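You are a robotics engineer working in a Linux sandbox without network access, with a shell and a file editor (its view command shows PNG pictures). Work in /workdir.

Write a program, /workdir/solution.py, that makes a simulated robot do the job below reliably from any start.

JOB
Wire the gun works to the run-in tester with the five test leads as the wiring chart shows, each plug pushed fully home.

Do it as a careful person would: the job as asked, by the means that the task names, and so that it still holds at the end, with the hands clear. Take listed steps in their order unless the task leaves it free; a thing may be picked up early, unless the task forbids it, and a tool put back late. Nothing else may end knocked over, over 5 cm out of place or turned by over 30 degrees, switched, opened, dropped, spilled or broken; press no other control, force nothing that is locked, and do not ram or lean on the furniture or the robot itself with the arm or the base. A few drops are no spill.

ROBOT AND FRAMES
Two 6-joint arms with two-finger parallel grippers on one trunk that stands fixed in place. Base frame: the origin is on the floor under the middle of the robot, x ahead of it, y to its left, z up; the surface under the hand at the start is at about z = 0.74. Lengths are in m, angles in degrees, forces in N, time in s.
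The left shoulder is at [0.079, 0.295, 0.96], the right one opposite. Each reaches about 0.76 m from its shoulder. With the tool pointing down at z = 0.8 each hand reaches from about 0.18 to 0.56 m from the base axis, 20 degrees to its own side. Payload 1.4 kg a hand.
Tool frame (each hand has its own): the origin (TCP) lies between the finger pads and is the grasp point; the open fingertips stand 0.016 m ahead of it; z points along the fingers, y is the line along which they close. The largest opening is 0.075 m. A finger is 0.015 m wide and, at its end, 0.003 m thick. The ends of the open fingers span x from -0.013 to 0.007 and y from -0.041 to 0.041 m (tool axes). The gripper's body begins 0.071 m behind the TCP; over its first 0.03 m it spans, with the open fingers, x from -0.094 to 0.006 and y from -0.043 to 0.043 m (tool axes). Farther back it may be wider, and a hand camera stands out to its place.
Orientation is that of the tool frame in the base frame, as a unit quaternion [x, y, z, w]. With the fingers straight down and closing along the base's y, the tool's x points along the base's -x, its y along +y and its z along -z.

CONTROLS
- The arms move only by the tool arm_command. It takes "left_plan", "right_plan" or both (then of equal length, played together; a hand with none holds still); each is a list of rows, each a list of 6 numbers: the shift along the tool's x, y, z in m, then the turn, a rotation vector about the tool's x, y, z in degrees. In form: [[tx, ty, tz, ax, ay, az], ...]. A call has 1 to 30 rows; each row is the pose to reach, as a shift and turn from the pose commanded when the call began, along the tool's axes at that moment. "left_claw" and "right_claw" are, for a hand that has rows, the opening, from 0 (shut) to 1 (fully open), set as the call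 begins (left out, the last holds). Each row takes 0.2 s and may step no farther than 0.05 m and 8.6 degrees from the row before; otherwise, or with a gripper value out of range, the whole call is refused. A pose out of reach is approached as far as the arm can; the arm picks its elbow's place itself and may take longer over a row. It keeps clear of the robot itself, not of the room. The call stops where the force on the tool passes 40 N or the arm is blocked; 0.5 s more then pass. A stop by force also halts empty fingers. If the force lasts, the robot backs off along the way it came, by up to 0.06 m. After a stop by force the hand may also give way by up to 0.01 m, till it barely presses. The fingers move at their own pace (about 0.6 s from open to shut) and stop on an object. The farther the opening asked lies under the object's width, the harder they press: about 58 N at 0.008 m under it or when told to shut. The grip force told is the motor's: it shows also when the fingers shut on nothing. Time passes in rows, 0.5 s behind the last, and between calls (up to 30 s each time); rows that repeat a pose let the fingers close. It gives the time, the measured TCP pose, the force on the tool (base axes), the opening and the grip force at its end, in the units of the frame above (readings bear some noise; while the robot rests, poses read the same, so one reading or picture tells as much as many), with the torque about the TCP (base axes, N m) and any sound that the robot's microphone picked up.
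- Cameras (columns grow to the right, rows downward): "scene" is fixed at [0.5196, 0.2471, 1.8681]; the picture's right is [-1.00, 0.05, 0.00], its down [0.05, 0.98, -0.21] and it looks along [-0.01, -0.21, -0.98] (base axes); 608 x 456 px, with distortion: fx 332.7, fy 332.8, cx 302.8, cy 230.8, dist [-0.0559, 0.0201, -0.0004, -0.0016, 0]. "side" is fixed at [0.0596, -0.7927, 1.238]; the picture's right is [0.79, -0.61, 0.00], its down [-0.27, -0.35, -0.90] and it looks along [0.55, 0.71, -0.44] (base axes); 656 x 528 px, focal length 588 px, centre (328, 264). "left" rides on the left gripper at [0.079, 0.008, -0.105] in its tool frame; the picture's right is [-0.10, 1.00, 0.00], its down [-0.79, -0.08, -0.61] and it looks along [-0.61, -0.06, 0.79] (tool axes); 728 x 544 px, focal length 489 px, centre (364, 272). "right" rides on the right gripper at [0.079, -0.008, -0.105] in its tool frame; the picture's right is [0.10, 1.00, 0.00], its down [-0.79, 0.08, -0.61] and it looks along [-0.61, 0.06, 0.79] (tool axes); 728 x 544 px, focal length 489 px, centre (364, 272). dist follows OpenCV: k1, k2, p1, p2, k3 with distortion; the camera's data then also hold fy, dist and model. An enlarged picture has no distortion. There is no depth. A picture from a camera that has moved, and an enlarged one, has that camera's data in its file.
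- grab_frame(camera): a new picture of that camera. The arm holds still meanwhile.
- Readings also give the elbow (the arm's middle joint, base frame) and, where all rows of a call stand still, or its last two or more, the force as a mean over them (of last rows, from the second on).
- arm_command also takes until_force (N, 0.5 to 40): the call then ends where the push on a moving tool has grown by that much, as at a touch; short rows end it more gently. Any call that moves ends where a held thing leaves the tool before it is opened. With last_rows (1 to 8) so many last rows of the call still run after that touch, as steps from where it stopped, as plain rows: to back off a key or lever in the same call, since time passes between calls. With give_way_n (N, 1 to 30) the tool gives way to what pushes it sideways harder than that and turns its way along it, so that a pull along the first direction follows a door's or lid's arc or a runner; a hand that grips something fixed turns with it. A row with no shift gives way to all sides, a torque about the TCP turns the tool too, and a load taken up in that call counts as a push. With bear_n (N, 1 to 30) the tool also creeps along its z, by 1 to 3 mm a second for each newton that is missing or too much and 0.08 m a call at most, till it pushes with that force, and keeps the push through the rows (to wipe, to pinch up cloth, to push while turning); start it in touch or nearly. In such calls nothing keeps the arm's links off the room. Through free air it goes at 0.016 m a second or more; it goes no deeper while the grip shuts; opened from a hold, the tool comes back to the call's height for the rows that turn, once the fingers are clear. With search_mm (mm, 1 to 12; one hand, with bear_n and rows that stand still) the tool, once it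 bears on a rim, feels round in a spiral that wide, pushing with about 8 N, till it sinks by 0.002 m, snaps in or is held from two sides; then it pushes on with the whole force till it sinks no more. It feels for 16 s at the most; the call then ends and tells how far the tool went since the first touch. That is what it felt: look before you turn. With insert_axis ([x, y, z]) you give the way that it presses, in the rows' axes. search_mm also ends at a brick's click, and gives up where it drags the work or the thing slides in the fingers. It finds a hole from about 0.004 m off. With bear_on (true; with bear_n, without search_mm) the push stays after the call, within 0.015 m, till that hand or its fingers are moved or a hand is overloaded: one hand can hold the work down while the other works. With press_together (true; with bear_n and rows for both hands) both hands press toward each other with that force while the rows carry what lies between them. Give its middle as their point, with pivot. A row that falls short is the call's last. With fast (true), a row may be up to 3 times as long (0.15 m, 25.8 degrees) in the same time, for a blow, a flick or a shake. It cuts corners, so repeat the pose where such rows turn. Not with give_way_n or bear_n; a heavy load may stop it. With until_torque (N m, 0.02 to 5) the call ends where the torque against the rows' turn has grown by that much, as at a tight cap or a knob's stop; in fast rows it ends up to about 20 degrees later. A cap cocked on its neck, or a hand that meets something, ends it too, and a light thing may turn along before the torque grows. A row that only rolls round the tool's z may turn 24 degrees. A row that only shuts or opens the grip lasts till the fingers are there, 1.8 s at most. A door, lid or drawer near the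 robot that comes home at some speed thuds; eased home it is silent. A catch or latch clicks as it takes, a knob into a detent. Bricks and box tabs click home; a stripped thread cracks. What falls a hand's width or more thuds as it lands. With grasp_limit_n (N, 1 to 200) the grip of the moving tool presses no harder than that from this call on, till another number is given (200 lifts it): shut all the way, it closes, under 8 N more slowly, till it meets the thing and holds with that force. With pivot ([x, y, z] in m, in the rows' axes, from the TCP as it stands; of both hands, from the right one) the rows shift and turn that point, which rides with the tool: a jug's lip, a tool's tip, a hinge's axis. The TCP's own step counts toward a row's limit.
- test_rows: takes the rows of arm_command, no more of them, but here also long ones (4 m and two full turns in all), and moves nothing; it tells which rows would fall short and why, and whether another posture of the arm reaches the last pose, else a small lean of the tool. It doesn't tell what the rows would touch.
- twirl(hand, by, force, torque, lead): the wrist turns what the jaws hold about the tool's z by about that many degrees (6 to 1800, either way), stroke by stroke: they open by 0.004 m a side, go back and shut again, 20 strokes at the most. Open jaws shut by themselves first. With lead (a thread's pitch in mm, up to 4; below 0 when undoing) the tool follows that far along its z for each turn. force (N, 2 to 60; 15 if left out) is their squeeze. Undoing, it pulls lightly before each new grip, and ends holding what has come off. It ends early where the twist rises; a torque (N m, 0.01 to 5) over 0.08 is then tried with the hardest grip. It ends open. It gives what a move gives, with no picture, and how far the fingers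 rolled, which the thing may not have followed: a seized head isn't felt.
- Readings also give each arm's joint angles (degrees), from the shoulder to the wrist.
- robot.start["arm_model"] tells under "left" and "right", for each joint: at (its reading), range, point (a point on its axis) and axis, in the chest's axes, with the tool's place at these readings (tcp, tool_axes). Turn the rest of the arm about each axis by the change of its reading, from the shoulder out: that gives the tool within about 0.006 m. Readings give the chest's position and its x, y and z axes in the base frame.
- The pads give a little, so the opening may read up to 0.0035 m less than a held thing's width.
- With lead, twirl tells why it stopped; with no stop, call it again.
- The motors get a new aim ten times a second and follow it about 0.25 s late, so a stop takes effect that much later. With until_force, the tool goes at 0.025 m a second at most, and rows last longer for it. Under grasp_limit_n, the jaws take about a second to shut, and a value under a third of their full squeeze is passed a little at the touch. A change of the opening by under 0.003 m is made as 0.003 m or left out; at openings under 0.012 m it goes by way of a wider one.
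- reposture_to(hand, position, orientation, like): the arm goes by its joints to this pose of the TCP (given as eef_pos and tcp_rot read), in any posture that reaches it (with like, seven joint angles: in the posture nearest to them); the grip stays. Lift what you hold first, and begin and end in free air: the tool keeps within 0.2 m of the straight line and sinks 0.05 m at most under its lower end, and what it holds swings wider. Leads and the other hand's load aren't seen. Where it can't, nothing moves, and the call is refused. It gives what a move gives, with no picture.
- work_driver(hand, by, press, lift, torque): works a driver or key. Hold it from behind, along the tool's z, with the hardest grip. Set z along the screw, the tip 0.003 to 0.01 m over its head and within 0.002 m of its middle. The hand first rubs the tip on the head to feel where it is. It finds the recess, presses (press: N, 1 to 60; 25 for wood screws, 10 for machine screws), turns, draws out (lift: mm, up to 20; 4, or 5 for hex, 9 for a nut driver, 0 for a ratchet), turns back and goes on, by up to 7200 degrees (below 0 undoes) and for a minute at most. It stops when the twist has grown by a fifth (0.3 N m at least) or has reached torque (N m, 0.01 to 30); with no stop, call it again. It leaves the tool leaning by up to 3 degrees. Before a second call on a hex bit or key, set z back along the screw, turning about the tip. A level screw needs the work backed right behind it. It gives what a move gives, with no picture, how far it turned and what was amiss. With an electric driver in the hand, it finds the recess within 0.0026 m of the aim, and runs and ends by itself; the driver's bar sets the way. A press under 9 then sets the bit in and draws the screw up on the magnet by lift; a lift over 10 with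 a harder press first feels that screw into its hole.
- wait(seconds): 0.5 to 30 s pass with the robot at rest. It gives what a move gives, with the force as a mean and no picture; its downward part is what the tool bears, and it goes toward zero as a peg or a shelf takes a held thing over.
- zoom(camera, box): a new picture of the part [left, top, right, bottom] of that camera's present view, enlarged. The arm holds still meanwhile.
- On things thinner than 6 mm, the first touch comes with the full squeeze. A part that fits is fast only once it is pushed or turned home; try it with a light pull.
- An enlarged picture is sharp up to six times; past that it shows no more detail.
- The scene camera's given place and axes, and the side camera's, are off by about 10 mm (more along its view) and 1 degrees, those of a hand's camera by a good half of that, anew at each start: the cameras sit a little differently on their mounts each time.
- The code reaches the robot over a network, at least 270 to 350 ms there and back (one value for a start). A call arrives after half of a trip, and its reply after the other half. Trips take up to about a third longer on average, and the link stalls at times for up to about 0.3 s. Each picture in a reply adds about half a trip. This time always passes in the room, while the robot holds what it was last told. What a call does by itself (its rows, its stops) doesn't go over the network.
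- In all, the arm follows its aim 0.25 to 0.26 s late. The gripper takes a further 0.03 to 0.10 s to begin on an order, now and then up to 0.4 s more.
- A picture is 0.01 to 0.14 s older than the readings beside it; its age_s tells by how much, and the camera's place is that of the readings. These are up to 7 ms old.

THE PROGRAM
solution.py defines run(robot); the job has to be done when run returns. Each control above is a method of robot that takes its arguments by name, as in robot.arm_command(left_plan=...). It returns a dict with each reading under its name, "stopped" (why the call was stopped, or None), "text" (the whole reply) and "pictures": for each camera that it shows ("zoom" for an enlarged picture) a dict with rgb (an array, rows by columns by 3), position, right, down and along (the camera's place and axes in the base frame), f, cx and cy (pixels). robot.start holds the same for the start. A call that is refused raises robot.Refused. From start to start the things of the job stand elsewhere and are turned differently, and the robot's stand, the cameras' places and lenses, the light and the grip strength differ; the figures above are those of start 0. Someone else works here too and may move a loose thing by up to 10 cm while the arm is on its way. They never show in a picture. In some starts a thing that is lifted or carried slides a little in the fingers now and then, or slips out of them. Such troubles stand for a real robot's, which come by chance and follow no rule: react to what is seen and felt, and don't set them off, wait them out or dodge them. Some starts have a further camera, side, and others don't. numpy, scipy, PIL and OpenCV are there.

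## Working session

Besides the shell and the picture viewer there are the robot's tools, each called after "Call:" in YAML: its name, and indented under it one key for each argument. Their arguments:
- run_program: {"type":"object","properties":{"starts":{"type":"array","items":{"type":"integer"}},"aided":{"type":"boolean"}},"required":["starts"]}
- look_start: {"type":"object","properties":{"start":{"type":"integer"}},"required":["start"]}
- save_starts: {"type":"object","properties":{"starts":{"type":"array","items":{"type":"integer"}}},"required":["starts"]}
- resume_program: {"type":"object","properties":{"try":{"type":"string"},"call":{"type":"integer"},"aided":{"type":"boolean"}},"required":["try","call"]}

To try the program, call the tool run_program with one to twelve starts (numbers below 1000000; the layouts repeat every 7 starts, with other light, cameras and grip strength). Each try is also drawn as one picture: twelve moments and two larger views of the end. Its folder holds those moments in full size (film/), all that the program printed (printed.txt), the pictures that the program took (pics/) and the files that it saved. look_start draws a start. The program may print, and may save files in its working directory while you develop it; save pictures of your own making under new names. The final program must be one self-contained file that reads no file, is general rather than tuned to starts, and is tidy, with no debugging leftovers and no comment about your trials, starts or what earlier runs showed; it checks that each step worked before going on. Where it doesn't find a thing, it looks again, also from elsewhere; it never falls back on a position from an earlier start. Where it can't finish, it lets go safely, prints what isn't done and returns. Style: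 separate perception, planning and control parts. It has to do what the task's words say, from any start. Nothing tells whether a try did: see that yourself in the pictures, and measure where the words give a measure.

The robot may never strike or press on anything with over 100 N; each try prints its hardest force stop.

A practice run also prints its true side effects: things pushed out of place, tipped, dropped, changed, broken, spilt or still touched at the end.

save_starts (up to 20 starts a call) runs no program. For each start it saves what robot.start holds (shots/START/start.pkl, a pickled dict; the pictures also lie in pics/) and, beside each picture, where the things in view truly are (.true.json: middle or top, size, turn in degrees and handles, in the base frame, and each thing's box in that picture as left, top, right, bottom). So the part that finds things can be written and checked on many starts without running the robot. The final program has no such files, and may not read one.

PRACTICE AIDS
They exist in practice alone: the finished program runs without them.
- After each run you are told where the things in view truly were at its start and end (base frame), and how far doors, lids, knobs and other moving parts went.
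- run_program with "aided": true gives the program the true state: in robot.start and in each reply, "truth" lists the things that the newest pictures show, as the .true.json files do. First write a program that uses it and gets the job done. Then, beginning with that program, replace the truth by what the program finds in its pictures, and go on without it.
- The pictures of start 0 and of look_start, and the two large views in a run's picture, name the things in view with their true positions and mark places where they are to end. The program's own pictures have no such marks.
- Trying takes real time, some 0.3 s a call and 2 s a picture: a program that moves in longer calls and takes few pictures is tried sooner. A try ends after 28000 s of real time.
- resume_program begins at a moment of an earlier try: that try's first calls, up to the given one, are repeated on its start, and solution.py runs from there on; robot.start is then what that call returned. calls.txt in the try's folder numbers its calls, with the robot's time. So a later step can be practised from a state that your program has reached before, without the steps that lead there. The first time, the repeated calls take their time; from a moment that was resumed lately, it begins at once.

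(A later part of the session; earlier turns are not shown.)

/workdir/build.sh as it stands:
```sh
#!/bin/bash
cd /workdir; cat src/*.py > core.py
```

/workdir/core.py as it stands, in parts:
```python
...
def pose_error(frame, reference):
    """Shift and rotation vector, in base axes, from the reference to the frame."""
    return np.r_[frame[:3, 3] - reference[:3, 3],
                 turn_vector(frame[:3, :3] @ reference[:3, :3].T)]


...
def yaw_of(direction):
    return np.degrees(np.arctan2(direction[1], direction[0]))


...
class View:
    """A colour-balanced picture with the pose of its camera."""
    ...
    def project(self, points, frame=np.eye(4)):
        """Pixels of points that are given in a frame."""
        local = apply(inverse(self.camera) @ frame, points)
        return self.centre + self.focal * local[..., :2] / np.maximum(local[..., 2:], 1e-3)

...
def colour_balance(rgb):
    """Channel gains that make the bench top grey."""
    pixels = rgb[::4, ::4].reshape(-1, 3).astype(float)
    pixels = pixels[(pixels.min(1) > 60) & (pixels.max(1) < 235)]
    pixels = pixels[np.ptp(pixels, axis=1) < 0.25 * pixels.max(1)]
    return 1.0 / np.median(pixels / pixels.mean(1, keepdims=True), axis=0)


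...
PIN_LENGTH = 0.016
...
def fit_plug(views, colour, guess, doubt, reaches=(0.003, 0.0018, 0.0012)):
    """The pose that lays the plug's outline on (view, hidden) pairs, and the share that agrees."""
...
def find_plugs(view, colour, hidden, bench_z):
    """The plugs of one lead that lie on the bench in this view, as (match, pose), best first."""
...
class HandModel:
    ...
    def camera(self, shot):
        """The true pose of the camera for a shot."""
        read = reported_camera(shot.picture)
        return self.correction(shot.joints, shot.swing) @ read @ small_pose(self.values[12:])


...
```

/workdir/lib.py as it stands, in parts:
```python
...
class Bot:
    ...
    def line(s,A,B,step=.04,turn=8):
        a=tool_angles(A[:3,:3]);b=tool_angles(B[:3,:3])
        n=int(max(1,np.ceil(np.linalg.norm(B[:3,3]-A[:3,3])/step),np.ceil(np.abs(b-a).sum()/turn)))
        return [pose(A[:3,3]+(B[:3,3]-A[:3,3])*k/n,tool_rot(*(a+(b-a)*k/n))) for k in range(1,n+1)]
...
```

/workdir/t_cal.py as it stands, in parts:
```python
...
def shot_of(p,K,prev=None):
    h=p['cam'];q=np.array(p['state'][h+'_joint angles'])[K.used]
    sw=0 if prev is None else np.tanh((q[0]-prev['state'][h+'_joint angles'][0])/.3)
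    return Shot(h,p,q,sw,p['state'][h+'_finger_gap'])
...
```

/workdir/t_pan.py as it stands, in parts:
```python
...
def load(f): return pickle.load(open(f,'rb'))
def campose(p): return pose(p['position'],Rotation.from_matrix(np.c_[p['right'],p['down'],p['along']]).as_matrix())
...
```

```bash
cd /workdir && cat src/c_plugs.py src/d_calib.py && cat lib.py
```

```text
# =============================================================================
# Perception: leads and plugs
# A plug's frame: origin in the middle of the body's front face, x along the pin.
# =============================================================================

LEAD_COLOURS = {            # hue, hue tolerance, least saturation
    "brown": (20.0, 8.0, 0.28),
    "blue": (-136.0, 9.0, 0.40),
    "green": (132.0, 16.0, 0.26),
    "red": (1.5, 8.0, 0.38),
    "yellow": (44.0, 11.0, 0.38),
}
PLUG_RADIUS = 0.007
PIN_LENGTH = 0.016
BODY_LENGTH = 0.032
PLUG_MIDDLE = -0.014 * X


def tube(sections, squareness):
    """Vertices of a body along x, from (x, half width) sections."""
    angles = (np.arange(24) + 0.5) * np.pi / 12
    ring = np.c_[0 * angles, np.cos(angles), np.sin(angles)]
    ring /= ((np.abs(ring) ** squareness).sum(1) ** (1 / squareness))[:, None]
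    return np.concatenate([x * X + half_width * ring for x, half_width in sections])


PLUG_BODY = tube([(0.0, 0.0064), (-0.001, 0.007), (-0.027, 0.007), (-BODY_LENGTH, 0.0045)], 3.5)
PLUG_TAIL = tube([(-BODY_LENGTH, 0.0027), (-0.046, 0.0017)], 2.0)


def lead_masks(view):
    """For each lead, where the picture has its colour."""
    hsv = cv2.cvtColor(cv2.GaussianBlur(view.rgb, (0, 0), 0.8) / 255, cv2.COLOR_RGB2HSV)
    hue, saturation, value = hsv.transpose(2, 0, 1)
    return {colour: (np.abs(wrap(hue - centre)) < tolerance) & (saturation > least) & (value > 0.11)
            for colour, (centre, tolerance, least) in LEAD_COLOURS.items()}


def paint_hull(image, pixels, value=1):
    corners = np.rint((np.clip(pixels, -3000, 3000) - 0.5) * 16).astype(np.int32)
    cv2.fillConvexPoly(image, cv2.convexHull(corners), value, shift=4)


def plug_outline(view, plug, count=90):
    """Points of the body on its outline in the picture, with the outward normals there."""
    pixels = view.project(PLUG_BODY, plug)
    corners = cv2.convexHull(pixels.astype(np.float32), returnPoints=False).ravel()
    following = np.roll(corners, -1)
    sides = pixels[following] - pixels[corners]
    ends = np.cumsum(np.linalg.norm(sides, axis=1))
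    places = (np.arange(count) + 0.5) * ends[-1] / count
    side = np.searchsorted(ends, places)
    left = ((ends[side] - places) / np.linalg.norm(sides[side], axis=1))[:, None]
    points = PLUG_BODY[corners[side]] * left + PLUG_BODY[following[side]] * (1 - left)
    return points, unit(sides[side][:, ::-1] * [1, -1])


def plug_match(view, evidence, plug):
    """How well a plug there explains the evidence: 1 lead's colour, 0 hidden, -1 anything else."""
    body, tail = view.project(PLUG_BODY, plug), view.project(PLUG_TAIL, plug)
    margin = 0.0035 * view.focal / np.linalg.norm(plug[:3, 3] - view.camera[:3, 3])
    both = np.r_[body, tail]
    low = np.maximum(np.floor(both.min(0) - margin), 0).astype(int)
    high = np.maximum(np.ceil(both.max(0) + margin), 0).astype(int)
    patch = evidence[low[1]:high[1], low[0]:high[0]]
    if not patch.size:
        return 0.0
    inside = np.zeros(patch.shape, np.uint8)
    paint_hull(inside, body - low)
    paint_hull(inside, tail - low)
    around = (cv2.distanceTransform(1 - inside, cv2.DIST_L2, 3) < margin) & (inside == 0)
    area = sum(cv2.contourArea(cv2.convexHull(np.float32(part))) for part in (body, tail))
    return (patch[inside > 0].sum() - 0.8 * (patch[around] > 0).sum()) / area


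def plug_edges(view, colour, plug, reach, hidden):
    """Outline points paired with the colour edges found within a reach of them."""
    points, normals = plug_outline(view, plug)
    scale = view.focal / np.linalg.norm(plug[:3, 3] - view.camera[:3, 3])
    steps = np.linspace(-reach, reach, 25) * scale
    pixels = view.project(points, plug)
    tint = cv2.cvtColor(np.float32([[[LEAD_COLOURS[colour][0] % 360, 1, 1]]]), cv2.COLOR_HSV2RGB)[0, 0]
    strength = cv2.GaussianBlur(view.rgb @ unit(tint - tint.mean()), (0, 0), 0.7)
    rise = strongest_rise(-sample(strength, pixels[:, None] + steps[:, None] * normals[:, None]), steps)
    found = pixels + np.nan_to_num(rise)[:, None] * normals
    sides = found[:, None] + np.array([[-0.0011], [0.0011]]) * scale * normals[:, None]
    inside, outside = sample(np.float32(lead_masks(view)[colour]), sides).T
    good = np.isfinite(rise) & (inside > 0.5) & (outside < 0.5)
    good &= sample(np.float32(hidden), sides).max(1) < 0.5
    return points[good], found[good], normals[good], 0.00025 * scale


def fit_plug(views, colour, guess, doubt, reaches=(0.003, 0.0018, 0.0012)):
    """The pose that lays the plug's outline on (view, hidden) pairs, and the share that agrees."""
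    change = np.zeros(6)
    for reach in reaches:
        plug = guess @ small_pose(change)
        edges = [plug_edges(view, colour, plug, reach, hidden) for view, hidden in views]

        def misses(values):
            moved = guess @ small_pose(values)
            return np.concatenate([((view.project(points, moved) - found) * normals).sum(1) / error
                                   for (view, _), (points, found, normals, error) in zip(views, edges)])

        if sum(len(points) for points, *_ in edges) < 8:
            return guess, 0.0
        change = robust_fit(misses, change, np.array(doubt), 1.5)
    return guess @ small_pose(change), (np.abs(misses(change)) < 2.0).sum() / (90.0 * len(views))


def find_plugs(view, colour, hidden, bench_z):
    """The plugs of one lead that lie on the bench in this view, as (match, pose), best first."""
    masks = lead_masks(view)
    hidden = hidden | np.any([mask for other, mask in masks.items() if other != colour], axis=0)
    evidence = np.where(hidden, 0, np.where(masks[colour], 1, -1)).astype(np.float32)
    x, y = np.meshgrid(np.arange(0.15, 0.8, 0.002), np.arange(-0.7, 0.7, 0.002))
    grid = np.stack([x, y, 0 * x + bench_z + PLUG_RADIUS], -1)
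    top_view = np.nan_to_num(sample(np.maximum(evidence, 0), view.project(grid)))
    top_view *= np.linalg.norm(grid - view.camera[:3, 3], axis=-1) < 0.55
    blobs = cv2.GaussianBlur(top_view, (0, 0), 2.5) - cv2.GaussianBlur(top_view, (0, 0), 9)
    peaks = np.argwhere((blobs == ndimage.maximum_filter(blobs, 11)) & (blobs > 0.28))
    plugs = []
    for row, column in sorted(peaks, key=lambda peak: -blobs[tuple(peak)])[:5]:
        def lying(yaw, slide):
            return pose(grid[row, column], yawed(yaw)) @ pose(slide * X - PLUG_MIDDLE)

        def match(plug):
            return plug_match(view, evidence, plug)

        axis = max(range(0, 360, 12), key=lambda yaw: match(lying(yaw, 0.0)))
        fits = []
        for yaw in (axis, axis + 180):
            rough = max((lying(yaw, slide) for slide in np.arange(-0.009, 0.01, 0.003)), key=match)
            plug, _ = fit_plug([(view, hidden)], colour, rough, (0.005, 0.005, 0.0001, 0.002, 0.002, 0.2))
            fits.append((match(plug), plug))
        plugs.append(max(fits, key=lambda fit: fit[0]))
    distinct = []
    for score, plug in sorted(plugs, key=lambda fit: -fit[0]):
        middle = apply(plug, PLUG_MIDDLE)
        if score > 0.3 and all(np.linalg.norm(middle - apply(p, PLUG_MIDDLE)) > 0.013 for _, p in distinct):
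            distinct.append((score, plug))
    return distinct


# =============================================================================
# Perception: where the hands and their cameras truly are
# =============================================================================

HANDS = ("left", "right")
FULL_OPENING = 0.075
FINGERTIP = np.array([0.0065, 0.0015, 0.014])       # its far corner, with the fingers shut


def reported_camera(picture):
    axes = np.c_[picture["right"], picture["down"], picture["along"]]
    return pose(picture["position"], Rotation.from_matrix(axes).as_matrix())


class HandModel:
    """The difference between an arm's readings and the truth: joint offsets, sag, camera mount."""

    SAG = np.radians([0.0, 0.035, 0.09, 0.5, 0.4, 0.2])         # per N m of weight
    PLAY = np.radians([0.1, 0.0, 0.0, 0.15, 0.12, 0.05])
    DOUBT = np.r_[np.radians([0.4, 0.4, 0.4, 1.2, 1.2, 1.2]),
                  np.radians([0.001, 0.02, 0.04, 0.25, 0.25, 0.2]),
                  0.006, 0.006, 0.008, np.radians([0.6, 0.6, 0.6])]

    def __init__(self, kinematics, nominal_mount):
        self.kinematics = kinematics
        self.nominal_mount = nominal_mount
        self.values = np.zeros(len(self.DOUBT))

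    @property
    def mount(self):
        return self.nominal_mount @ small_pose(self.values[12:])

    def correction(self, joints, swing=0.0):
        """Takes a read pose to the true one; swing is the way the first joint last went."""
        tool, axes, points = self.kinematics.chain(joints)
        weights = [((points[1] + points[2]) / 2, 13, 2), ((points[2] + points[3]) / 2, 10, 3),
                   (points[3], 4, 3), (points[4], 4, 4), (apply(tool, [-0.035, 0, -0.11]), 8, 6)]
        torque = np.zeros(6)
        for centre, newtons, carriers in weights:
            lever = (centre - points)[:carriers]
            torque[:carriers] += newtons * (axes[:carriers, 1] * lever[:, 0] - axes[:carriers, 0] * lever[:, 1])
        slack = np.r_[-swing, np.tanh(torque[1:] / 0.1)]
        change = self.values[:6] + (self.SAG + self.values[6:12]) * torque + self.PLAY * slack
        return self.kinematics.chain(joints + np.degrees(change))[0] @ inverse(tool)

    def camera(self, shot):
        """The true pose of the camera for a shot."""
        read = reported_camera(shot.picture)
        return self.correction(shot.joints, shot.swing) @ read @ small_pose(self.values[12:])


class Shot:
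    """A hand camera's picture with the arm's state at that time."""

    def __init__(self, hand, picture, joints, swing, gap):
        self.hand, self.picture, self.joints, self.swing, self.gap = hand, picture, joints, swing, gap


def calibrate(models, panels, sightings, fingertips):
    """Adjusts both hand models and both panels' poses to all that the cameras saw of them."""
    kinds, size = list(panels), len(HandModel.DOUBT)
    doubt = np.r_[np.tile(HandModel.DOUBT, 2), np.tile([0.05, 0.05, 0.05, 0.2], len(kinds))]
    upright = {kind: pose(panel[:3, 3], yawed(yaw_of(panel[:, 0]))) for kind, panel in panels.items()}

    def adopt(values):
        for i, hand in enumerate(HANDS):
            models[hand].values = values[i * size:(i + 1) * size]
        for kind, (x, y, z, yaw) in zip(kinds, values[2 * size:].reshape(-1, 4)):
            panels[kind] = upright[kind] @ small_pose([x, y, z, 0, 0, yaw])

    def misses(values):
        adopt(values)
        result = [pose_error(models[shot.hand].camera(shot) @ seen, panels[kind])
                  / np.repeat([0.0005, np.radians(0.17)], 3) for shot, kind, seen in sightings]
        for shot, pixels in fingertips:
            corners = (FINGERTIP + shot.gap / 2 * Y) * [[1, -1, 1], [1, 1, 1]]
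            view = View(dict(shot.picture, rgb=np.zeros(3)), models[shot.hand].mount, 1.0)
            result.append((view.project(corners) - pixels).ravel() / 1.0)
        return np.concatenate(result)

    values = np.r_[models["left"].values, models["right"].values, np.zeros(4 * len(kinds))]
    for tolerance in (30.0, 5.0, 2.0):
        values = robust_fit(misses, values, doubt, tolerance, rounds=2)
    return np.median(np.abs(misses(values)))

import numpy as np, cv2, pickle, os, time
from scipy.spatial.transform import Rotation as Rot
from scipy.optimize import least_squares
np.set_printoptions(precision=4,suppress=True,linewidth=170)
DOWN=np.diag([-1.,1,-1])
def rv(v): return Rot.from_rotvec(v).as_matrix()
def logr(R): return Rot.from_matrix(R).as_rotvec()
def pose(p,R):
    T=np.eye(4);T[:3,:3]=R;T[:3,3]=p;return T
def inv(T): return pose(-T[:3,:3].T@T[:3,3],T[:3,:3].T)
def tool_rot(h,tilt=0,lean=0):
    return Rot.from_euler('ZXY',[h,lean,-tilt],degrees=True).as_matrix()@DOWN
def tool_angles(R):
    h,l,t=Rot.from_matrix(R@DOWN).as_euler('ZXY',degrees=True);return np.array([h,-t,l])
def tp(x,y,z,h=0,t=0,l=0): return pose([x,y,z],tool_rot(h,t,l))
class Kin:
    def __init__(s,m,chest):
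        idx=[i for i,a in enumerate(m['axis']) if np.linalg.norm(a)>.5]
        s.idx=idx
        s.at=np.array(m['at'])[idx]; s.range=np.array(m['range'])[idx]
        s.ax=np.array(m['axis'])[idx]; s.ax/=np.linalg.norm(s.ax,axis=1)[:,None]
        s.pt=np.array(m['point'])[idx]+chest
        s.T0=pose(np.array(m['tcp'])+chest,Rot.from_matrix(np.array(m['tool_axes']).T).as_matrix())
    def fk(s,q,jac=False):
        R=np.eye(3);p=np.zeros(3);A=[];P=[]
        Rs=Rot.from_rotvec(s.ax*np.radians(q-s.at)[:,None]).as_matrix()
        for i in range(6):
            A.append(R@s.ax[i]);P.append(R@s.pt[i]+p)
            p=p+R@(s.pt[i]-Rs[i]@s.pt[i]);R=R@Rs[i]
        T=pose(p,R)@s.T0
        if not jac: return T
        A=np.array(A);P=np.array(P)
        return T,np.vstack([np.cross(A,T[:3,3]-P).T,A.T]),P
    def ik(s,T,q=None):
        q=np.array([0,30,90,50,90,0.]) if q is None else np.array(q,float)
        W=np.array([1,1,1,.2,.2,.2])
        for it in range(60):
            F,J,_=s.fk(q,True)
            e=np.r_[T[:3,3]-F[:3,3],logr(T[:3,:3]@F[:3,:3].T)]*W
            if np.linalg.norm(e)<2e-5: break
            J=J*W[:,None]
            d=np.linalg.solve(J.T@J+1e-5*np.eye(6),J.T@e)
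            d*=min(1,.4/np.abs(d).max())
            q=q+np.degrees(d); q[2]=max(q[2],16)
        q[5]=(q[5]+180)%360-180
        return q,np.linalg.norm(e)
    def margin(s,q): return np.minimum(q-s.range[:,0],s.range[:,1]-q)
class Bot:
    def __init__(s,robot,log=True):
        s.r=robot;s.last=robot.start;s.n=0;s.log=[]
        am=robot.start.get('arm_model') or pickle.load(open('/workdir/shots/0/start.pkl','rb'))['arm_model']
        s.kin={h:Kin(am[h],np.array([0,0,.96])) for h in('left','right')}
        s.cmd={h:s.read(h) for h in('left','right')}
    def read(s,h): return pose(s.last[h+'_eef_pos'],Rot.from_quat(s.last[h+'_tcp_rot']).as_matrix())
    def q(s,h): return np.array(s.last[h+'_joint angles'])[s.kin[h].idx]
    def show(s,h,tag=''):
        T=s.read(h);C=s.cmd[h];r=s.last
        print(f"{tag} t={r['time_s']} {h} p={T[:3,3]} a={tool_angles(T[:3,:3]).round(1)} err={(1000*(T[:3,3]-C[:3,3])).round(1)} {np.degrees(logr(T[:3,:3]@C[:3,:3].T)).round(1)} F={r[h+'_wrist_force']} gap={r[h+'_finger_gap']} g={r[h+'_grip_force']} q={s.q(h)} stop={r['stopped']}")
    def send(s,h,path,claw=None,**kw):
        while path:
            part,path=path[:18],path[18:]
            Ci=inv(s.cmd[h]);rows=[]
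            for P in part:
                D=Ci@P;rows.append([float(v) for v in np.r_[D[:3,3],np.degrees(logr(D[:3,:3]))]])
            a={h+'_plan':rows}
            if claw is not None:a[h+'_claw']=float(claw)
            s.last=s.r.arm_command(**a,**kw)
            s.cmd[h]=part[-1]
            if s.last['stopped']:
                print('STOP',s.last['stopped']);s.cmd[h]=s.read(h);break
        return s.last
    def line(s,A,B,step=.04,turn=8):
        a=tool_angles(A[:3,:3]);b=tool_angles(B[:3,:3])
        n=int(max(1,np.ceil(np.linalg.norm(B[:3,3]-A[:3,3])/step),np.ceil(np.abs(b-a).sum()/turn)))
        return [pose(A[:3,3]+(B[:3,3]-A[:3,3])*k/n,tool_rot(*(a+(b-a)*k/n))) for k in range(1,n+1)]
    def go(s,h,T,claw=None,step=.04,turn=8,hold=1,**kw):
        return s.send(h,s.line(s.cmd[h],T,step,turn)+[T]*hold,claw,**kw)
    def pic(s,cam,box=None,tag=''):
        r=s.r.grab_frame(camera=cam) if box is None else s.r.zoom(camera=cam,box=[int(v) for v in box])
        p=r['pictures'][cam if box is None else 'zoom']
        rec=dict(p,cam=cam,tag=tag,truth=r.get('truth'),state={k:v for k,v in s.last.items() if k not in('pictures','truth','text')})
        pickle.dump(rec,open(f'p{s.n:03d}.pkl','wb'));cv2.imwrite(f'p{s.n:03d}.png',p['rgb'][:,:,::-1]);s.n+=1
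        return p
def project(p,X):
    d=np.atleast_2d(X)-p['position'];z=d@p['along']
    return np.c_[p['cx']+p['f']*(d@p['right'])/z,p['cy']+p['f']*(d@p['down'])/z]
def zoom_box(p,X,w):
    u,v=project(p,X)[0];H,W=p['rgb'].shape[:2];h=w*H/W
    u=np.clip(u,w/2,W-w/2);v=np.clip(v,h/2,H-h/2)
    return [u-w/2,v-h/2,u+w/2,v+h/2]
```

```bash
cd /workdir && cat t_pan.py t_cal.py sheet.py solution.py; ls runs runs/004_start0 | head -80; cat shots/0/pics/*scene*.true.json | head -c 5000
```

```text
from core import *
import pickle,time
np.set_printoptions(precision=4,suppress=True,linewidth=170)
def load(f): return pickle.load(open(f,'rb'))
def campose(p): return pose(p['position'],Rotation.from_matrix(np.c_[p['right'],p['down'],p['along']]).as_matrix())
if __name__=='__main__':
  out=[];t0=time.time()
  for st in (0,8,3):
    bal={h:np.median([colour_balance(load(f'runs/005_start{st}/p{i:03d}.pkl')['rgb']) for i in r],0) for h,r in(('left',range(0,36,4)),('right',range(36,72,4)))}
    for i in range(72):
        p=load(f'runs/005_start{st}/p{i:03d}.pkl');v=View(p,campose(p),bal[p['cam']])
        for kind in PAINT_BLUENESS:
            g=pose([.47,.128 if kind=='tester' else -.145,.778])
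            uv=v.project(g[:3,3])
            if not(-100<uv[0]<828 and 0<uv[1]<400):continue
            B=search_panel(v,kind,g,.02,3)
            if B is None: continue
            B,n=fit_panel(v,kind,B)
            out.append((st,i,kind,dict(C=inverse(B)@v.camera,inl=n),{k:v for k,v in p.items() if k!='rgb'}))
    print(st,bal,[o[3]['inl'] for o in out if o[0]==st],time.time()-t0)
  pickle.dump(out,open('tmp/fits2.pkl','wb'))
from t_pan import *
def tool(s,h): return pose(s[h+'_eef_pos'],Rotation.from_quat(s[h+'_tcp_rot']).as_matrix())
def shot_of(p,K,prev=None):
    h=p['cam'];q=np.array(p['state'][h+'_joint angles'])[K.used]
    sw=0 if prev is None else np.tanh((q[0]-prev['state'][h+'_joint angles'][0])/.3)
    return Shot(h,p,q,sw,p['state'][h+'_finger_gap'])
if __name__=='__main__':
  F=load('tmp/fits2.pkl')
  for st in (0,8,3):
    am=load(f'shots/{st}/start.pkl')['arm_model']
    K={h:Kinematics(am[h],pose([0,0,.96])) for h in HANDS}
    P=[load(f'runs/005_start{st}/p{i:03d}.pkl') for i in range(72)]
    for sub in (3,1):
        models={h:HandModel(K[h],inverse(tool(P[i]['state'],h))@campose(P[i])) for h,i in zip(HANDS,(0,36))}
        S=[(shot_of(P[f[1]],K[f[4]['cam']],P[f[1]-1]),f[2],inverse(f[3]['C'])) for f in F if f[0]==st and f[3]['inl']>240][::sub]
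        tips=[]
        for h,ps in zip(HANDS,(P[:36],P[36:])):
            p=dict(ps[0],rgb=np.percentile([p['rgb'] for p in ps],85,axis=0));tips.append((shot_of(p,K[h]),find_fingertips(View(p,np.eye(4),1))))
        panels={'tester':pose([.47,.128,.778]),'gun works':pose([.47,-.145,.778])};t0=time.time()
        r=calibrate(models,panels,S,tips)
        print(st,len(S),round(r,2),round(time.time()-t0,1),[(B[:3,3],yaw_of(B[:,0]).round(2)) for B in panels.values()])
        T=pose([.45,.45,.76],tool_rotation(-80,30));q=K['left'].solve(T);print('    ',pose_error(models['left'].correction(q)@T,T)*[1e3,1e3,1e3,57,57,57])
    pickle.dump((models,panels),open(f'tmp/cal{st}.pkl','wb'))
import sys,cv2,numpy as np
# usage: sheet.py cols width files...
cols=int(sys.argv[1]);w=int(sys.argv[2]);h=int(w*544/728)
ims=[]
for f in sys.argv[3:]:
    im=cv2.imread(f);s=min(w/im.shape[1],h/im.shape[0]);im=cv2.resize(im,None,fx=s,fy=s,interpolation=cv2.INTER_AREA)
    c=np.zeros((h,w,3),np.uint8);c[:im.shape[0],:im.shape[1]]=im[:h,:w]
    cv2.putText(c,f.split('/')[-1][:-4],(3,14),0,.5,(0,255,255),1);ims.append(c)
while len(ims)%cols:ims.append(ims[0]*0)
cv2.imwrite('/workdir/tmp/a.png',np.vstack([np.hstack(ims[i:i+cols]) for i in range(0,len(ims),cols)]))
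import sys; sys.path.insert(0,'/workdir')
from lib import *
def run(robot):
    b=Bot(robot)
    rng=np.random.default_rng(1)
    cam=np.array([0.079,0,-0.105]);al=np.array([-.61,0,.79]);
    for h,o,s in (('left','right',1),('right','left',-1)):
        b.go(o,tp(0.27,-s*0.4,0.95,0,0))
        b.go(h,tp(0.33,s*0.2,0.95,0,0),claw=1)
        n=0
        while n<36:
            hd=rng.uniform(-70,70);t=rng.uniform(0,45);l=rng.uniform(-40,25)*s
            R=tool_rot(hd,t,l)
            tgt=np.array([0.46,s*0.13*rng.choice([1,1,-1]),0.775])
            d=rng.uniform(.2,.36)
            look=al+np.array([.79,0,.61])*rng.uniform(.1,.35)
            look/=np.linalg.norm(look)
            c=tgt-R@look*d;p=c-R@cam
            if p[2]<0.85 or c[2]<.84 or p[0]>0.43 or p[0]<0.24 or c[0]>0.36 or abs(p[1])>.45 or s*p[1]<-.12: continue
            T=pose(p,R);q,e=b.kin[h].ik(T)
            if e>1e-4 or b.kin[h].margin(q).min()<8 or q[2]<45 or q[1]<-5: continue
            b.go(h,T,hold=2);b.show(h);b.pic(h);n+=1
        b.go(h,tp(0.33,s*0.2,0.95,0,0))
runs:
002_start0
003_start0
004_start0
005_start0
005_start3
005_start8

runs/004_start0:
calls.txt
film
film.png
p000.pkl
p000.png
p001.pkl
p001.png
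p002.pkl
p002.png
p003.pkl
p003.png
p004.pkl
p004.png
p005.pkl
p005.png
p006.pkl
p006.png
p007.pkl
p007.png
p008.pkl
p008.png
p009.pkl
p009.png
p010.pkl
p010.png
p011.pkl
p011.png
p012.pkl
p012.png
p013.pkl
p013.png
p014.pkl
p014.png
p015.pkl
p015.png
p016.pkl
p016.png
p017.pkl
p017.png
p018.pkl
p018.png
p019.pkl
p019.png
p020.pkl
p020.png
p021.pkl
p021.png
p022.pkl
p022.png
p023.pkl
p023.png
p024.pkl
p024.png
pics
printed.txt
solution.py
{"time_s": 0.0, "things": [{"name": "brown test lead", "centre": [0.541, -0.326, 0.743], "corners": [[0.648, -0.31, 0.742], [0.413, -0.301, 0.747], [0.413, -0.349, 0.747], [0.642, -0.352, 0.742]], "top_z": 0.747, "box": [260, 125, 326, 144]}, {"name": "brown plug", "centre": [0.388, -0.349, 0.747], "size": [0.014, 0.014, 0.054], "yaw": 36.0, "tilt": 90, "foot_top_z": [0.74, 0.754], "box": [326, 123, 340, 128]}, {"name": "brown plug", "centre": [0.388, -0.301, 0.747], "size": [0.014, 0.014, 0.054], "yaw": 40.0, "tilt": 90, "foot_top_z": [0.74, 0.754], "box": [326, 136, 341, 141]}, {"name": "blue test lead", "centre": [0.532, 0.314, 0.749], "corners": [[0.641, 0.306, 0.745], [0.639, 0.343, 0.745], [0.402, 0.321, 0.747], [0.413, 0.274, 0.747]], "top_z": 0.759, "box": [265, 300, 339, 328]}, {"name": "blue plug", "centre": [0.389, 0.269, 0.747], "size": [0.014, 0.014, 0.054], "yaw": 49.0, "tilt": 90, "foot_top_z": [0.74, 0.754]}, {"name": "blue plug", "centre": [0.378, 0.316, 0.747], "size": [0.014, 0.014, 0.054], "yaw": 11.0, "tilt": 90, "foot_top_z": [0.74, 0.754], "box": [338, 310, 354, 316]}, {"name": "green test lead", "centre": [0.62, 0.291, 0.743], "corners": [[0.728, 0.296, 0.742], [0.496, 0.329, 0.747], [0.49, 0.282, 0.747], [0.718, 0.255, 0.742]], "top_z": 0.747, "box": [239, 294, 311, 319]}, {"name": "green plug", "centre": [0.465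, 0.284, 0.747], "size": [0.014, 0.014, 0.054], "yaw": 59.0, "tilt": 90, "foot_top_z": [0.74, 0.754], "box": [314, 301, 328, 306]}, {"name": "green plug", "centre": [0.471, 0.332, 0.747], "size": [0.014, 0.014, 0.054], "yaw": 52.0, "tilt": 90, "foot_top_z": [0.74, 0.754], "box": [310, 316, 327, 321]}, {"name": "red test lead", "centre": [0.546, -0.43, 0.743], "corners": [[0.652, -0.423, 0.742], [0.422, -0.391, 0.747], [0.417, -0.439, 0.747], [0.65, -0.458, 0.742]], "top_z": 0.747, "box": [259, 98, 323, 117]}, {"name": "red plug", "centre": [0.392, -0.436, 0.747], "size": [0.014, 0.014, 0.054], "yaw": -27.0, "tilt": 90, "foot_top_z": [0.74, 0.754], "box": [323, 103, 337, 108]}, {"name": "red plug", "centre": [0.397, -0.388, 0.747], "size": [0.014, 0.014, 0.054], "yaw": -69.0, "tilt": 90, "foot_top_z": [0.74, 0.754], "box": [322, 114, 337, 119]}, {"name": "yellow test lead", "centre": [0.63, 0.448, 0.743], "corners": [[0.737, 0.433, 0.742], [0.733, 0.474, 0.742], [0.502, 0.465, 0.747], [0.505, 0.417, 0.747]], "top_z": 0.747, "box": [235, 346, 310, 371]}, {"name": "yellow plug", "centre": [0.48, 0.416, 0.747], "size": [0.014, 0.014, 0.054], "yaw": 3.0, "tilt": 90, "foot_top_z": [0.74, 0.754], "box": [309, 343, 326, 348]}, {"name": "yellow plug", "centre": [0.477, 0.464, 0.747], "size": [0.014, 0.014, 0.054], "yaw": -59.0, "tilt": 90, "foot_top_z": [0.74, 0.754], "box": [310, 358, 327, 364]}, {"name": "wiring chart", "centre": [0.692, 0.004, 0.907], "size": [0.42, 0.12, 0.335], "yaw": -89.0, "tilt": 0, "foot_top_z": [0.74, 1.075], "box": [218, 120, 271, 286]}]}
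```

View /workdir/start0/pics/000_side.png

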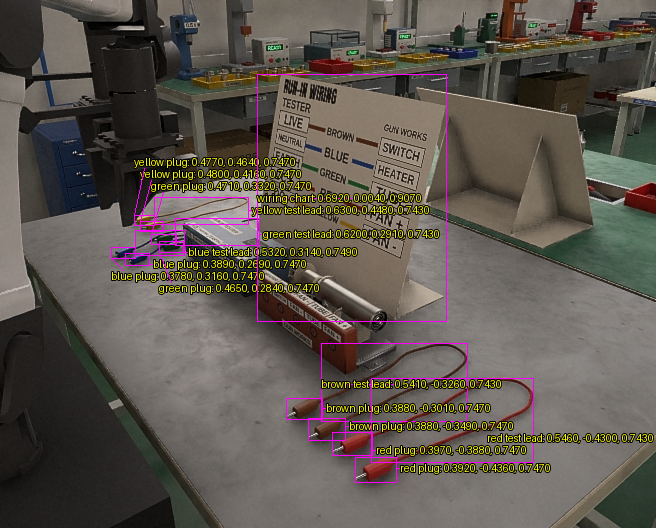

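View /workdir/start0/pics/000_scene.png

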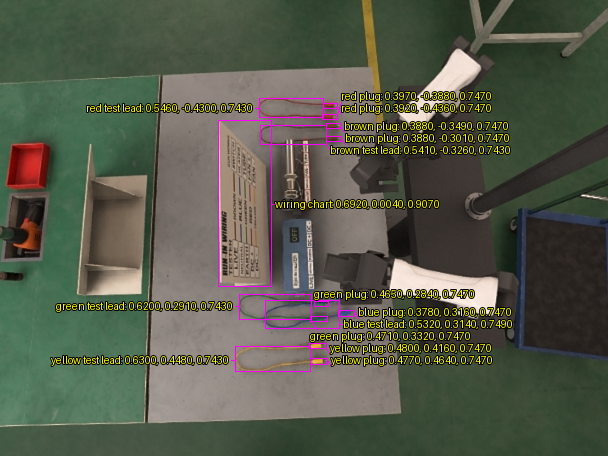

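```bash
cd /workdir && python3 sheet.py 2 728 runs/004_start0/p00{5,6,7,8}.png; cat runs/004_start0/solution.py
```

```text
import sys; sys.path.insert(0,'/workdir')
from lib import *
def run(robot):
    b=Bot(robot)
    L,R='left','right'
    b.go(R,tp(0.3,-0.3,0.95,0,0))
    b.go(L,tp(0.40,0.13,0.86,0,32),claw=1,hold=2);b.show(L);p=b.pic(L)       #0
    for y in (0.07,0.17): b.pic(L,zoom_box(p,[0.475,y,0.785],330))            #1,2
    b.go(L,tp(0.44,0.13,0.93,0,0),claw=1,hold=2);b.show(L);p=b.pic(L)         #3
    b.pic(L,zoom_box(p,[0.49,0.13,0.8],420))                                  #4
    b.go(L,tp(0.40,0.40,0.88,0,0))
    b.go(L,tp(0.47,0.44,0.83,80,0),hold=2);b.show(L);p=b.pic(L)               #5
    b.pic(L,zoom_box(p,[0.48,0.416,0.747],230))                               #6
    b.go(L,tp(0.47,0.44,0.83,0,0),hold=2);b.show(L);p=b.pic(L)                #7
    b.pic(L,zoom_box(p,[0.48,0.416,0.747],200))                               #8
    b.go(R,tp(0.38,-0.14,0.86,0,32),claw=1,hold=2);b.show(R);p=b.pic(R)       #9
    for y in (-0.09,-0.18): b.pic(R,zoom_box(p,[0.45,y,0.785],330))           #10,11
    b.go(R,tp(0.43,-0.14,0.93,0,0),claw=1,hold=2);b.show(R);p=b.pic(R)        #12
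    b.pic(R,zoom_box(p,[0.47,-0.14,0.8],420))                                 #13
    b.go(R,tp(0.3,-0.2,0.95,0,0))
    b.go(L,tp(0.483,0.416,0.79,2,0),claw=0.5,hold=2);b.show(L);b.pic(L)       #14
    b.go(L,tp(0.483,0.416,0.74,2,0),step=.005,hold=0,until_force=4);b.show(L);b.pic(L)  #15
    print(b.last['text'][:300])
    T=b.read(L);T[2,3]+=.003
    b.go(L,T);b.show(L)
    b.go(L,T,claw=0,hold=3);b.show(L);b.pic(L)                                #16
    b.go(L,tp(0.483,0.416,0.80,2,0),step=.02);b.show(L);b.pic(L)              #17
    b.go(L,tp(0.34,0.36,0.79,30,0),step=.02);b.show(L);b.pic('scene',[190,270,390,420])   #18
    b.go(L,tp(0.34,0.30,0.79,90,0),step=.02);b.show(L);b.pic('scene',[190,270,390,420])   #19
    b.go(L,tp(0.34,0.30,T[2,3]+.001,90,0),step=.01);b.show(L);b.pic(L)        #20
    b.go(L,b.cmd[L],claw=0.5,hold=3);b.show(L);b.pic(L)                       #21
    b.go(L,tp(0.34,0.30,0.85,90,0),step=.02);b.show(L);b.pic(L)               #22
    b.go(L,tp(0.34,0.30,0.85,-90,0));b.show(L);p=b.pic(L)                     #23
    b.pic('scene',[190,270,390,420])
    print([t for t in b.last['truth'] if 'yellow' in t['name']])
```

View /workdir/tmp/a.png

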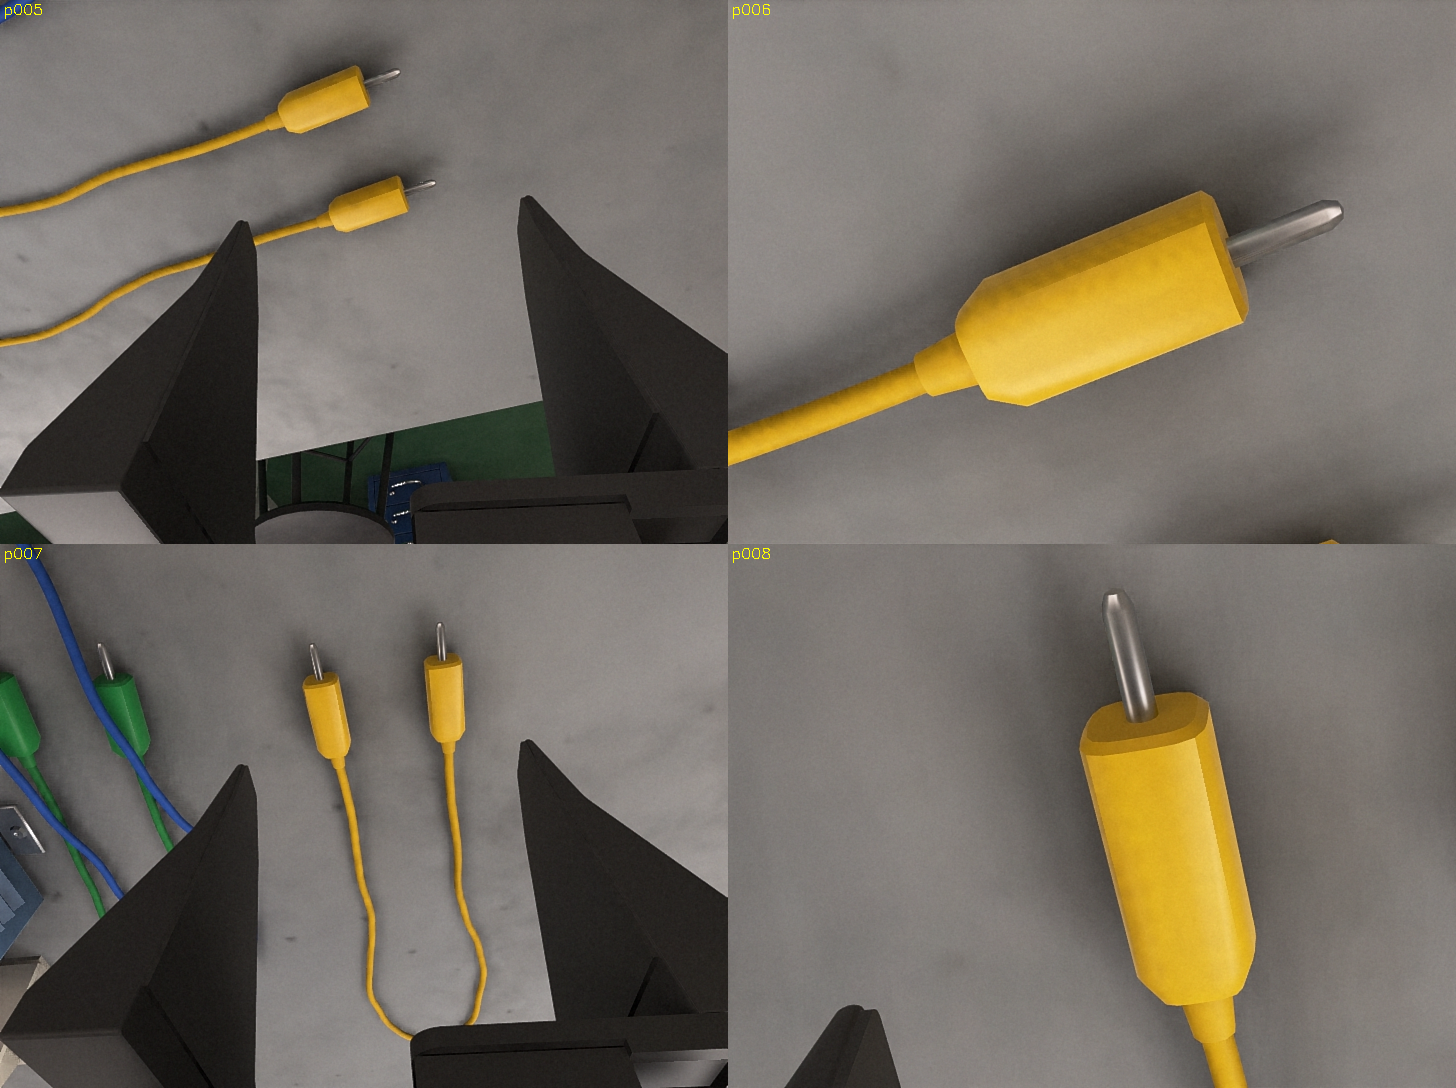

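```bash
cd /workdir && export OMP_NUM_THREADS=1 && ./build.sh && cat > t_plug.py <<'E'
from t_cal import *
import core
models,panels=load('tmp/cal0.pkl')
def view_of(f):
    p=load(f);h=p['cam'];s=shot_of(p,models[h].kinematics)
    return View(p,models[h].camera(s),BAL),p
BAL=colour_balance(load('runs/004_start0/p007.pkl')['rgb'])
def draw(v,plug,im,parts=None):
    for part in parts or (core.PLUG_BODY,core.PLUG_TAIL):
        h=cv2.convexHull(np.int32((v.project(part,plug)-.5)*16));cv2.polylines(im,[h],True,(255,0,255),1,cv2.LINE_AA,4)
    a,b=np.int32((v.project([[0,0,0],[PIN_LENGTH,0,0]],plug)-.5)*16);cv2.line(im,tuple(a),tuple(b),(255,255,0),1,cv2.LINE_AA,4)
if __name__=='__main__':
    V=[view_of(f'runs/004_start0/p00{i}.pkl') for i in (5,6,7,8)]
    ims=[]
    for v,p in V[0::2]:
        t0=time.time();r=find_plugs(v,'yellow',np.zeros(v.rgb.shape[:2],bool),.74);print(time.time()-t0)
        for s,P in r: print(round(s,2),P[:3,3],yaw_of(P[:,0]))
    P0=min((P for s,P in r),key=lambda P:P[1,3])
    for k,(v,p) in enumerate(V):
        P,sh=fit_plug([(v,np.zeros(v.rgb.shape[:2],bool))],'yellow',P0,(.005,.005,.0002,.02,.02,.1))
        print(sh,P[:3,3],yaw_of(P[:,0]));im=p['rgb'][:,:,::-1].copy();draw(v,P,im);cv2.imwrite(f'tmp/d{k}.png',im)
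E
python3 t_plug.py && python3 sheet.py 2 728 tmp/d{0,1,2,3}.png
```

```text
0.5312747955322266
0.97 [0.4544 0.4193 0.747 ] -176.79074754806734
0.95 [0.4517 0.4662 0.747 ] -177.00072394470604
0.5625996589660645
0.93 [0.4537 0.4194 0.747 ] -176.7993362425229
0.92 [0.4513 0.4663 0.747 ] -176.78821804734662
0.9111111111111111 [0.4544 0.4193 0.747 ] -176.86883936505197
0.9222222222222223 [0.4543 0.4192 0.7471] -177.08290610901213
0.9 [0.4536 0.4195 0.747 ] -176.92295918950052
0.9111111111111111 [0.4529 0.4191 0.747 ] -176.5659286831736
```

View /workdir/tmp/a.png

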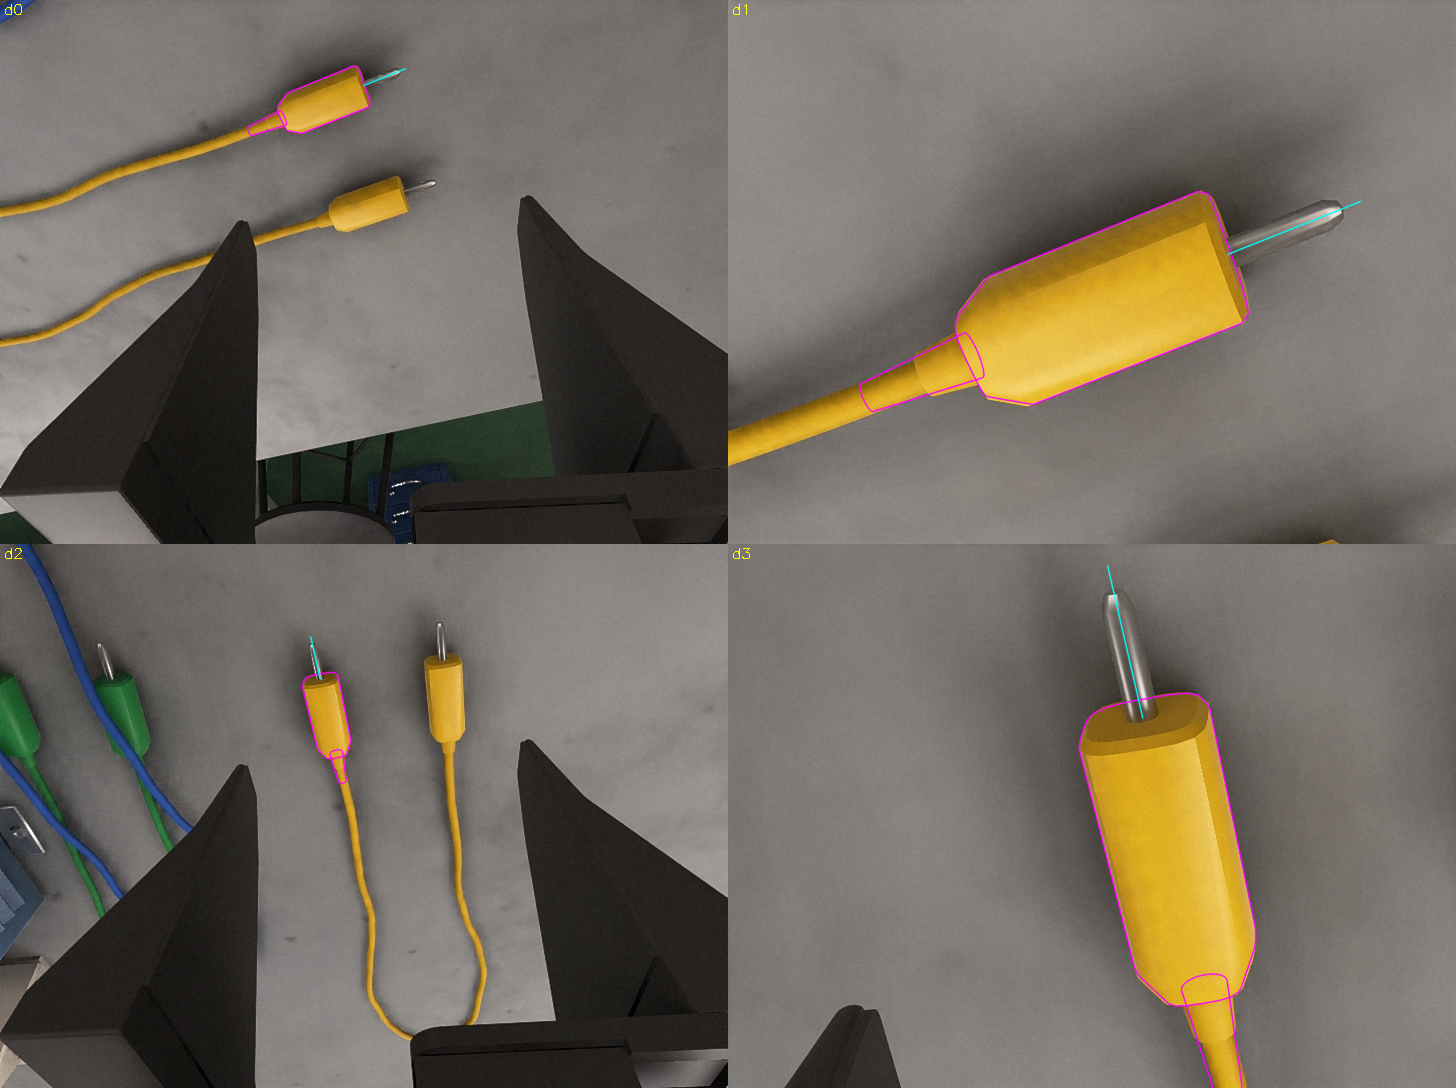

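```bash
cd /workdir && export OMP_NUM_THREADS=1 && cat > t1.py <<'E'
from t_plug import *
for i in (5,7):
    v,p=view_of(f'runs/004_start0/p00{i}.pkl')
    for t in p['truth']:
        if 'plug' in t['name']: print(t['name'],t['centre'],t.get('box'),v.project(t['centre']))
    print(pose_error(v.camera,campose(p))*[1e3,1e3,1e3,57,57,57])
E
python3 t1.py
```

```text
brown plug [0.388, -0.349, 0.747] None [ -81333.9827 -323588.8915]
brown plug [0.388, -0.301, 0.747] None [ -74301.3003 -305945.8006]
blue plug [0.389, 0.269, 0.747] None [ 470.5222 -955.3782]
blue plug [0.378, 0.316, 0.747] None [ 558.8917 -499.3504]
green plug [0.465, 0.284, 0.747] None [ 112.8556 -550.1241]
green plug [0.471, 0.332, 0.747] None [ 203.0486 -219.3633]
red plug [0.392, -0.436, 0.747] None [ -95944.6588 -355053.0227]
red plug [0.397, -0.388, 0.747] None [ -91241.9007 -336767.4681]
yellow plug [0.48, 0.416, 0.747] None [294.1194  99.3148]
yellow plug [0.477, 0.464, 0.747] None [344.3564 206.1341]
[-2.0368  3.3621 -8.1739  0.1309  2.4814 -1.1981]
brown plug [0.388, -0.349, 0.747] None [-1543.0235   175.0081]
brown plug [0.388, -0.301, 0.747] None [-1456.9204   163.3528]
blue plug [0.389, 0.269, 0.747] None [-164.0893   -7.8652]
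blue plug [0.378, 0.316, 0.747] None [-50.1064 -67.3162]
green plug [0.465, 0.284, 0.747] None [  2.7983 195.8314]
green plug [0.471, 0.332, 0.747] None [119.2773 197.7456]
red plug [0.392, -0.436, 0.747] None [-1668.6177   203.5757]
red plug [0.397, -0.388, 0.747] None [-1559.8087   203.3517]
yellow plug [0.48, 0.416, 0.747] None [321.9901 197.8617]
yellow plug [0.477, 0.464, 0.747] None [437.8597 179.9073]
[-1.7608 -2.782  -4.471  -0.1137  2.3445 -1.186 ]
```

```bash
cd /workdir && export OMP_NUM_THREADS=1 && cat > t1.py <<'E'
import cv2,json,glob,numpy as np
im=cv2.imread('shots/0/pics/000_side.png');T=json.load(open('shots/0/pics/000_side.true.json'))['things']
x0,y0,x1,y1=270,380,420,495;s=8
im=cv2.resize(im[y0:y1,x0:x1],None,fx=s,fy=s,interpolation=cv2.INTER_CUBIC)
for t in T:
    if 'plug' in t['name'] and 'box' in t:
        b=t['box'];print(t);cv2.rectangle(im,((b[0]-x0)*s,(b[1]-y0)*s),((b[2]-x0)*s,(b[3]-y0)*s),(255,0,255),1)
cv2.imwrite('tmp/a.png',im)
E
python3 t1.py; ls shots/0/pics
```

```text
{'name': 'brown plug', 'centre': [0.388, -0.349, 0.747], 'size': [0.014, 0.014, 0.054], 'yaw': 36.0, 'tilt': 90, 'foot_top_z': [0.74, 0.754], 'box': [308, 418, 345, 440]}
{'name': 'brown plug', 'centre': [0.388, -0.301, 0.747], 'size': [0.014, 0.014, 0.054], 'yaw': 40.0, 'tilt': 90, 'foot_top_z': [0.74, 0.754], 'box': [286, 398, 322, 419]}
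{'name': 'blue plug', 'centre': [0.389, 0.269, 0.747], 'size': [0.014, 0.014, 0.054], 'yaw': 49.0, 'tilt': 90, 'foot_top_z': [0.74, 0.754], 'box': [125, 253, 149, 265]}
{'name': 'blue plug', 'centre': [0.378, 0.316, 0.747], 'size': [0.014, 0.014, 0.054], 'yaw': 11.0, 'tilt': 90, 'foot_top_z': [0.74, 0.754], 'box': [111, 247, 135, 258]}
{'name': 'green plug', 'centre': [0.465, 0.284, 0.747], 'size': [0.014, 0.014, 0.054], 'yaw': 59.0, 'tilt': 90, 'foot_top_z': [0.74, 0.754], 'box': [159, 241, 183, 252]}
{'name': 'green plug', 'centre': [0.471, 0.332, 0.747], 'size': [0.014, 0.014, 0.054], 'yaw': 52.0, 'tilt': 90, 'foot_top_z': [0.74, 0.754], 'box': [151, 234, 176, 244]}
{'name': 'red plug', 'centre': [0.392, -0.436, 0.747], 'size': [0.014, 0.014, 0.054], 'yaw': -27.0, 'tilt': 90, 'foot_top_z': [0.74, 0.754], 'box': [355, 457, 396, 482]}
{'name': 'red plug', 'centre': [0.397, -0.388, 0.747], 'size': [0.014, 0.014, 0.054], 'yaw': -69.0, 'tilt': 90, 'foot_top_z': [0.74, 0.754], 'box': [332, 432, 372, 455]}
{'name': 'yellow plug', 'centre': [0.48, 0.416, 0.747], 'size': [0.014, 0.014, 0.054], 'yaw': 3.0, 'tilt': 90, 'foot_top_z': [0.74, 0.754], 'box': [140, 221, 163, 231]}
{'name': 'yellow plug', 'centre': [0.477, 0.464, 0.747], 'size': [0.014, 0.014, 0.054], 'yaw': -59.0, 'tilt': 90, 'foot_top_z': [0.74, 0.754], 'box': [134, 215, 154, 225]}
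000_left.json
000_left.png
000_left.true.json
000_right.json
000_right.png
000_right.true.json
000_scene.json
000_scene.png
000_scene.true.json
000_side.json
000_side.png
000_side.true.json
```

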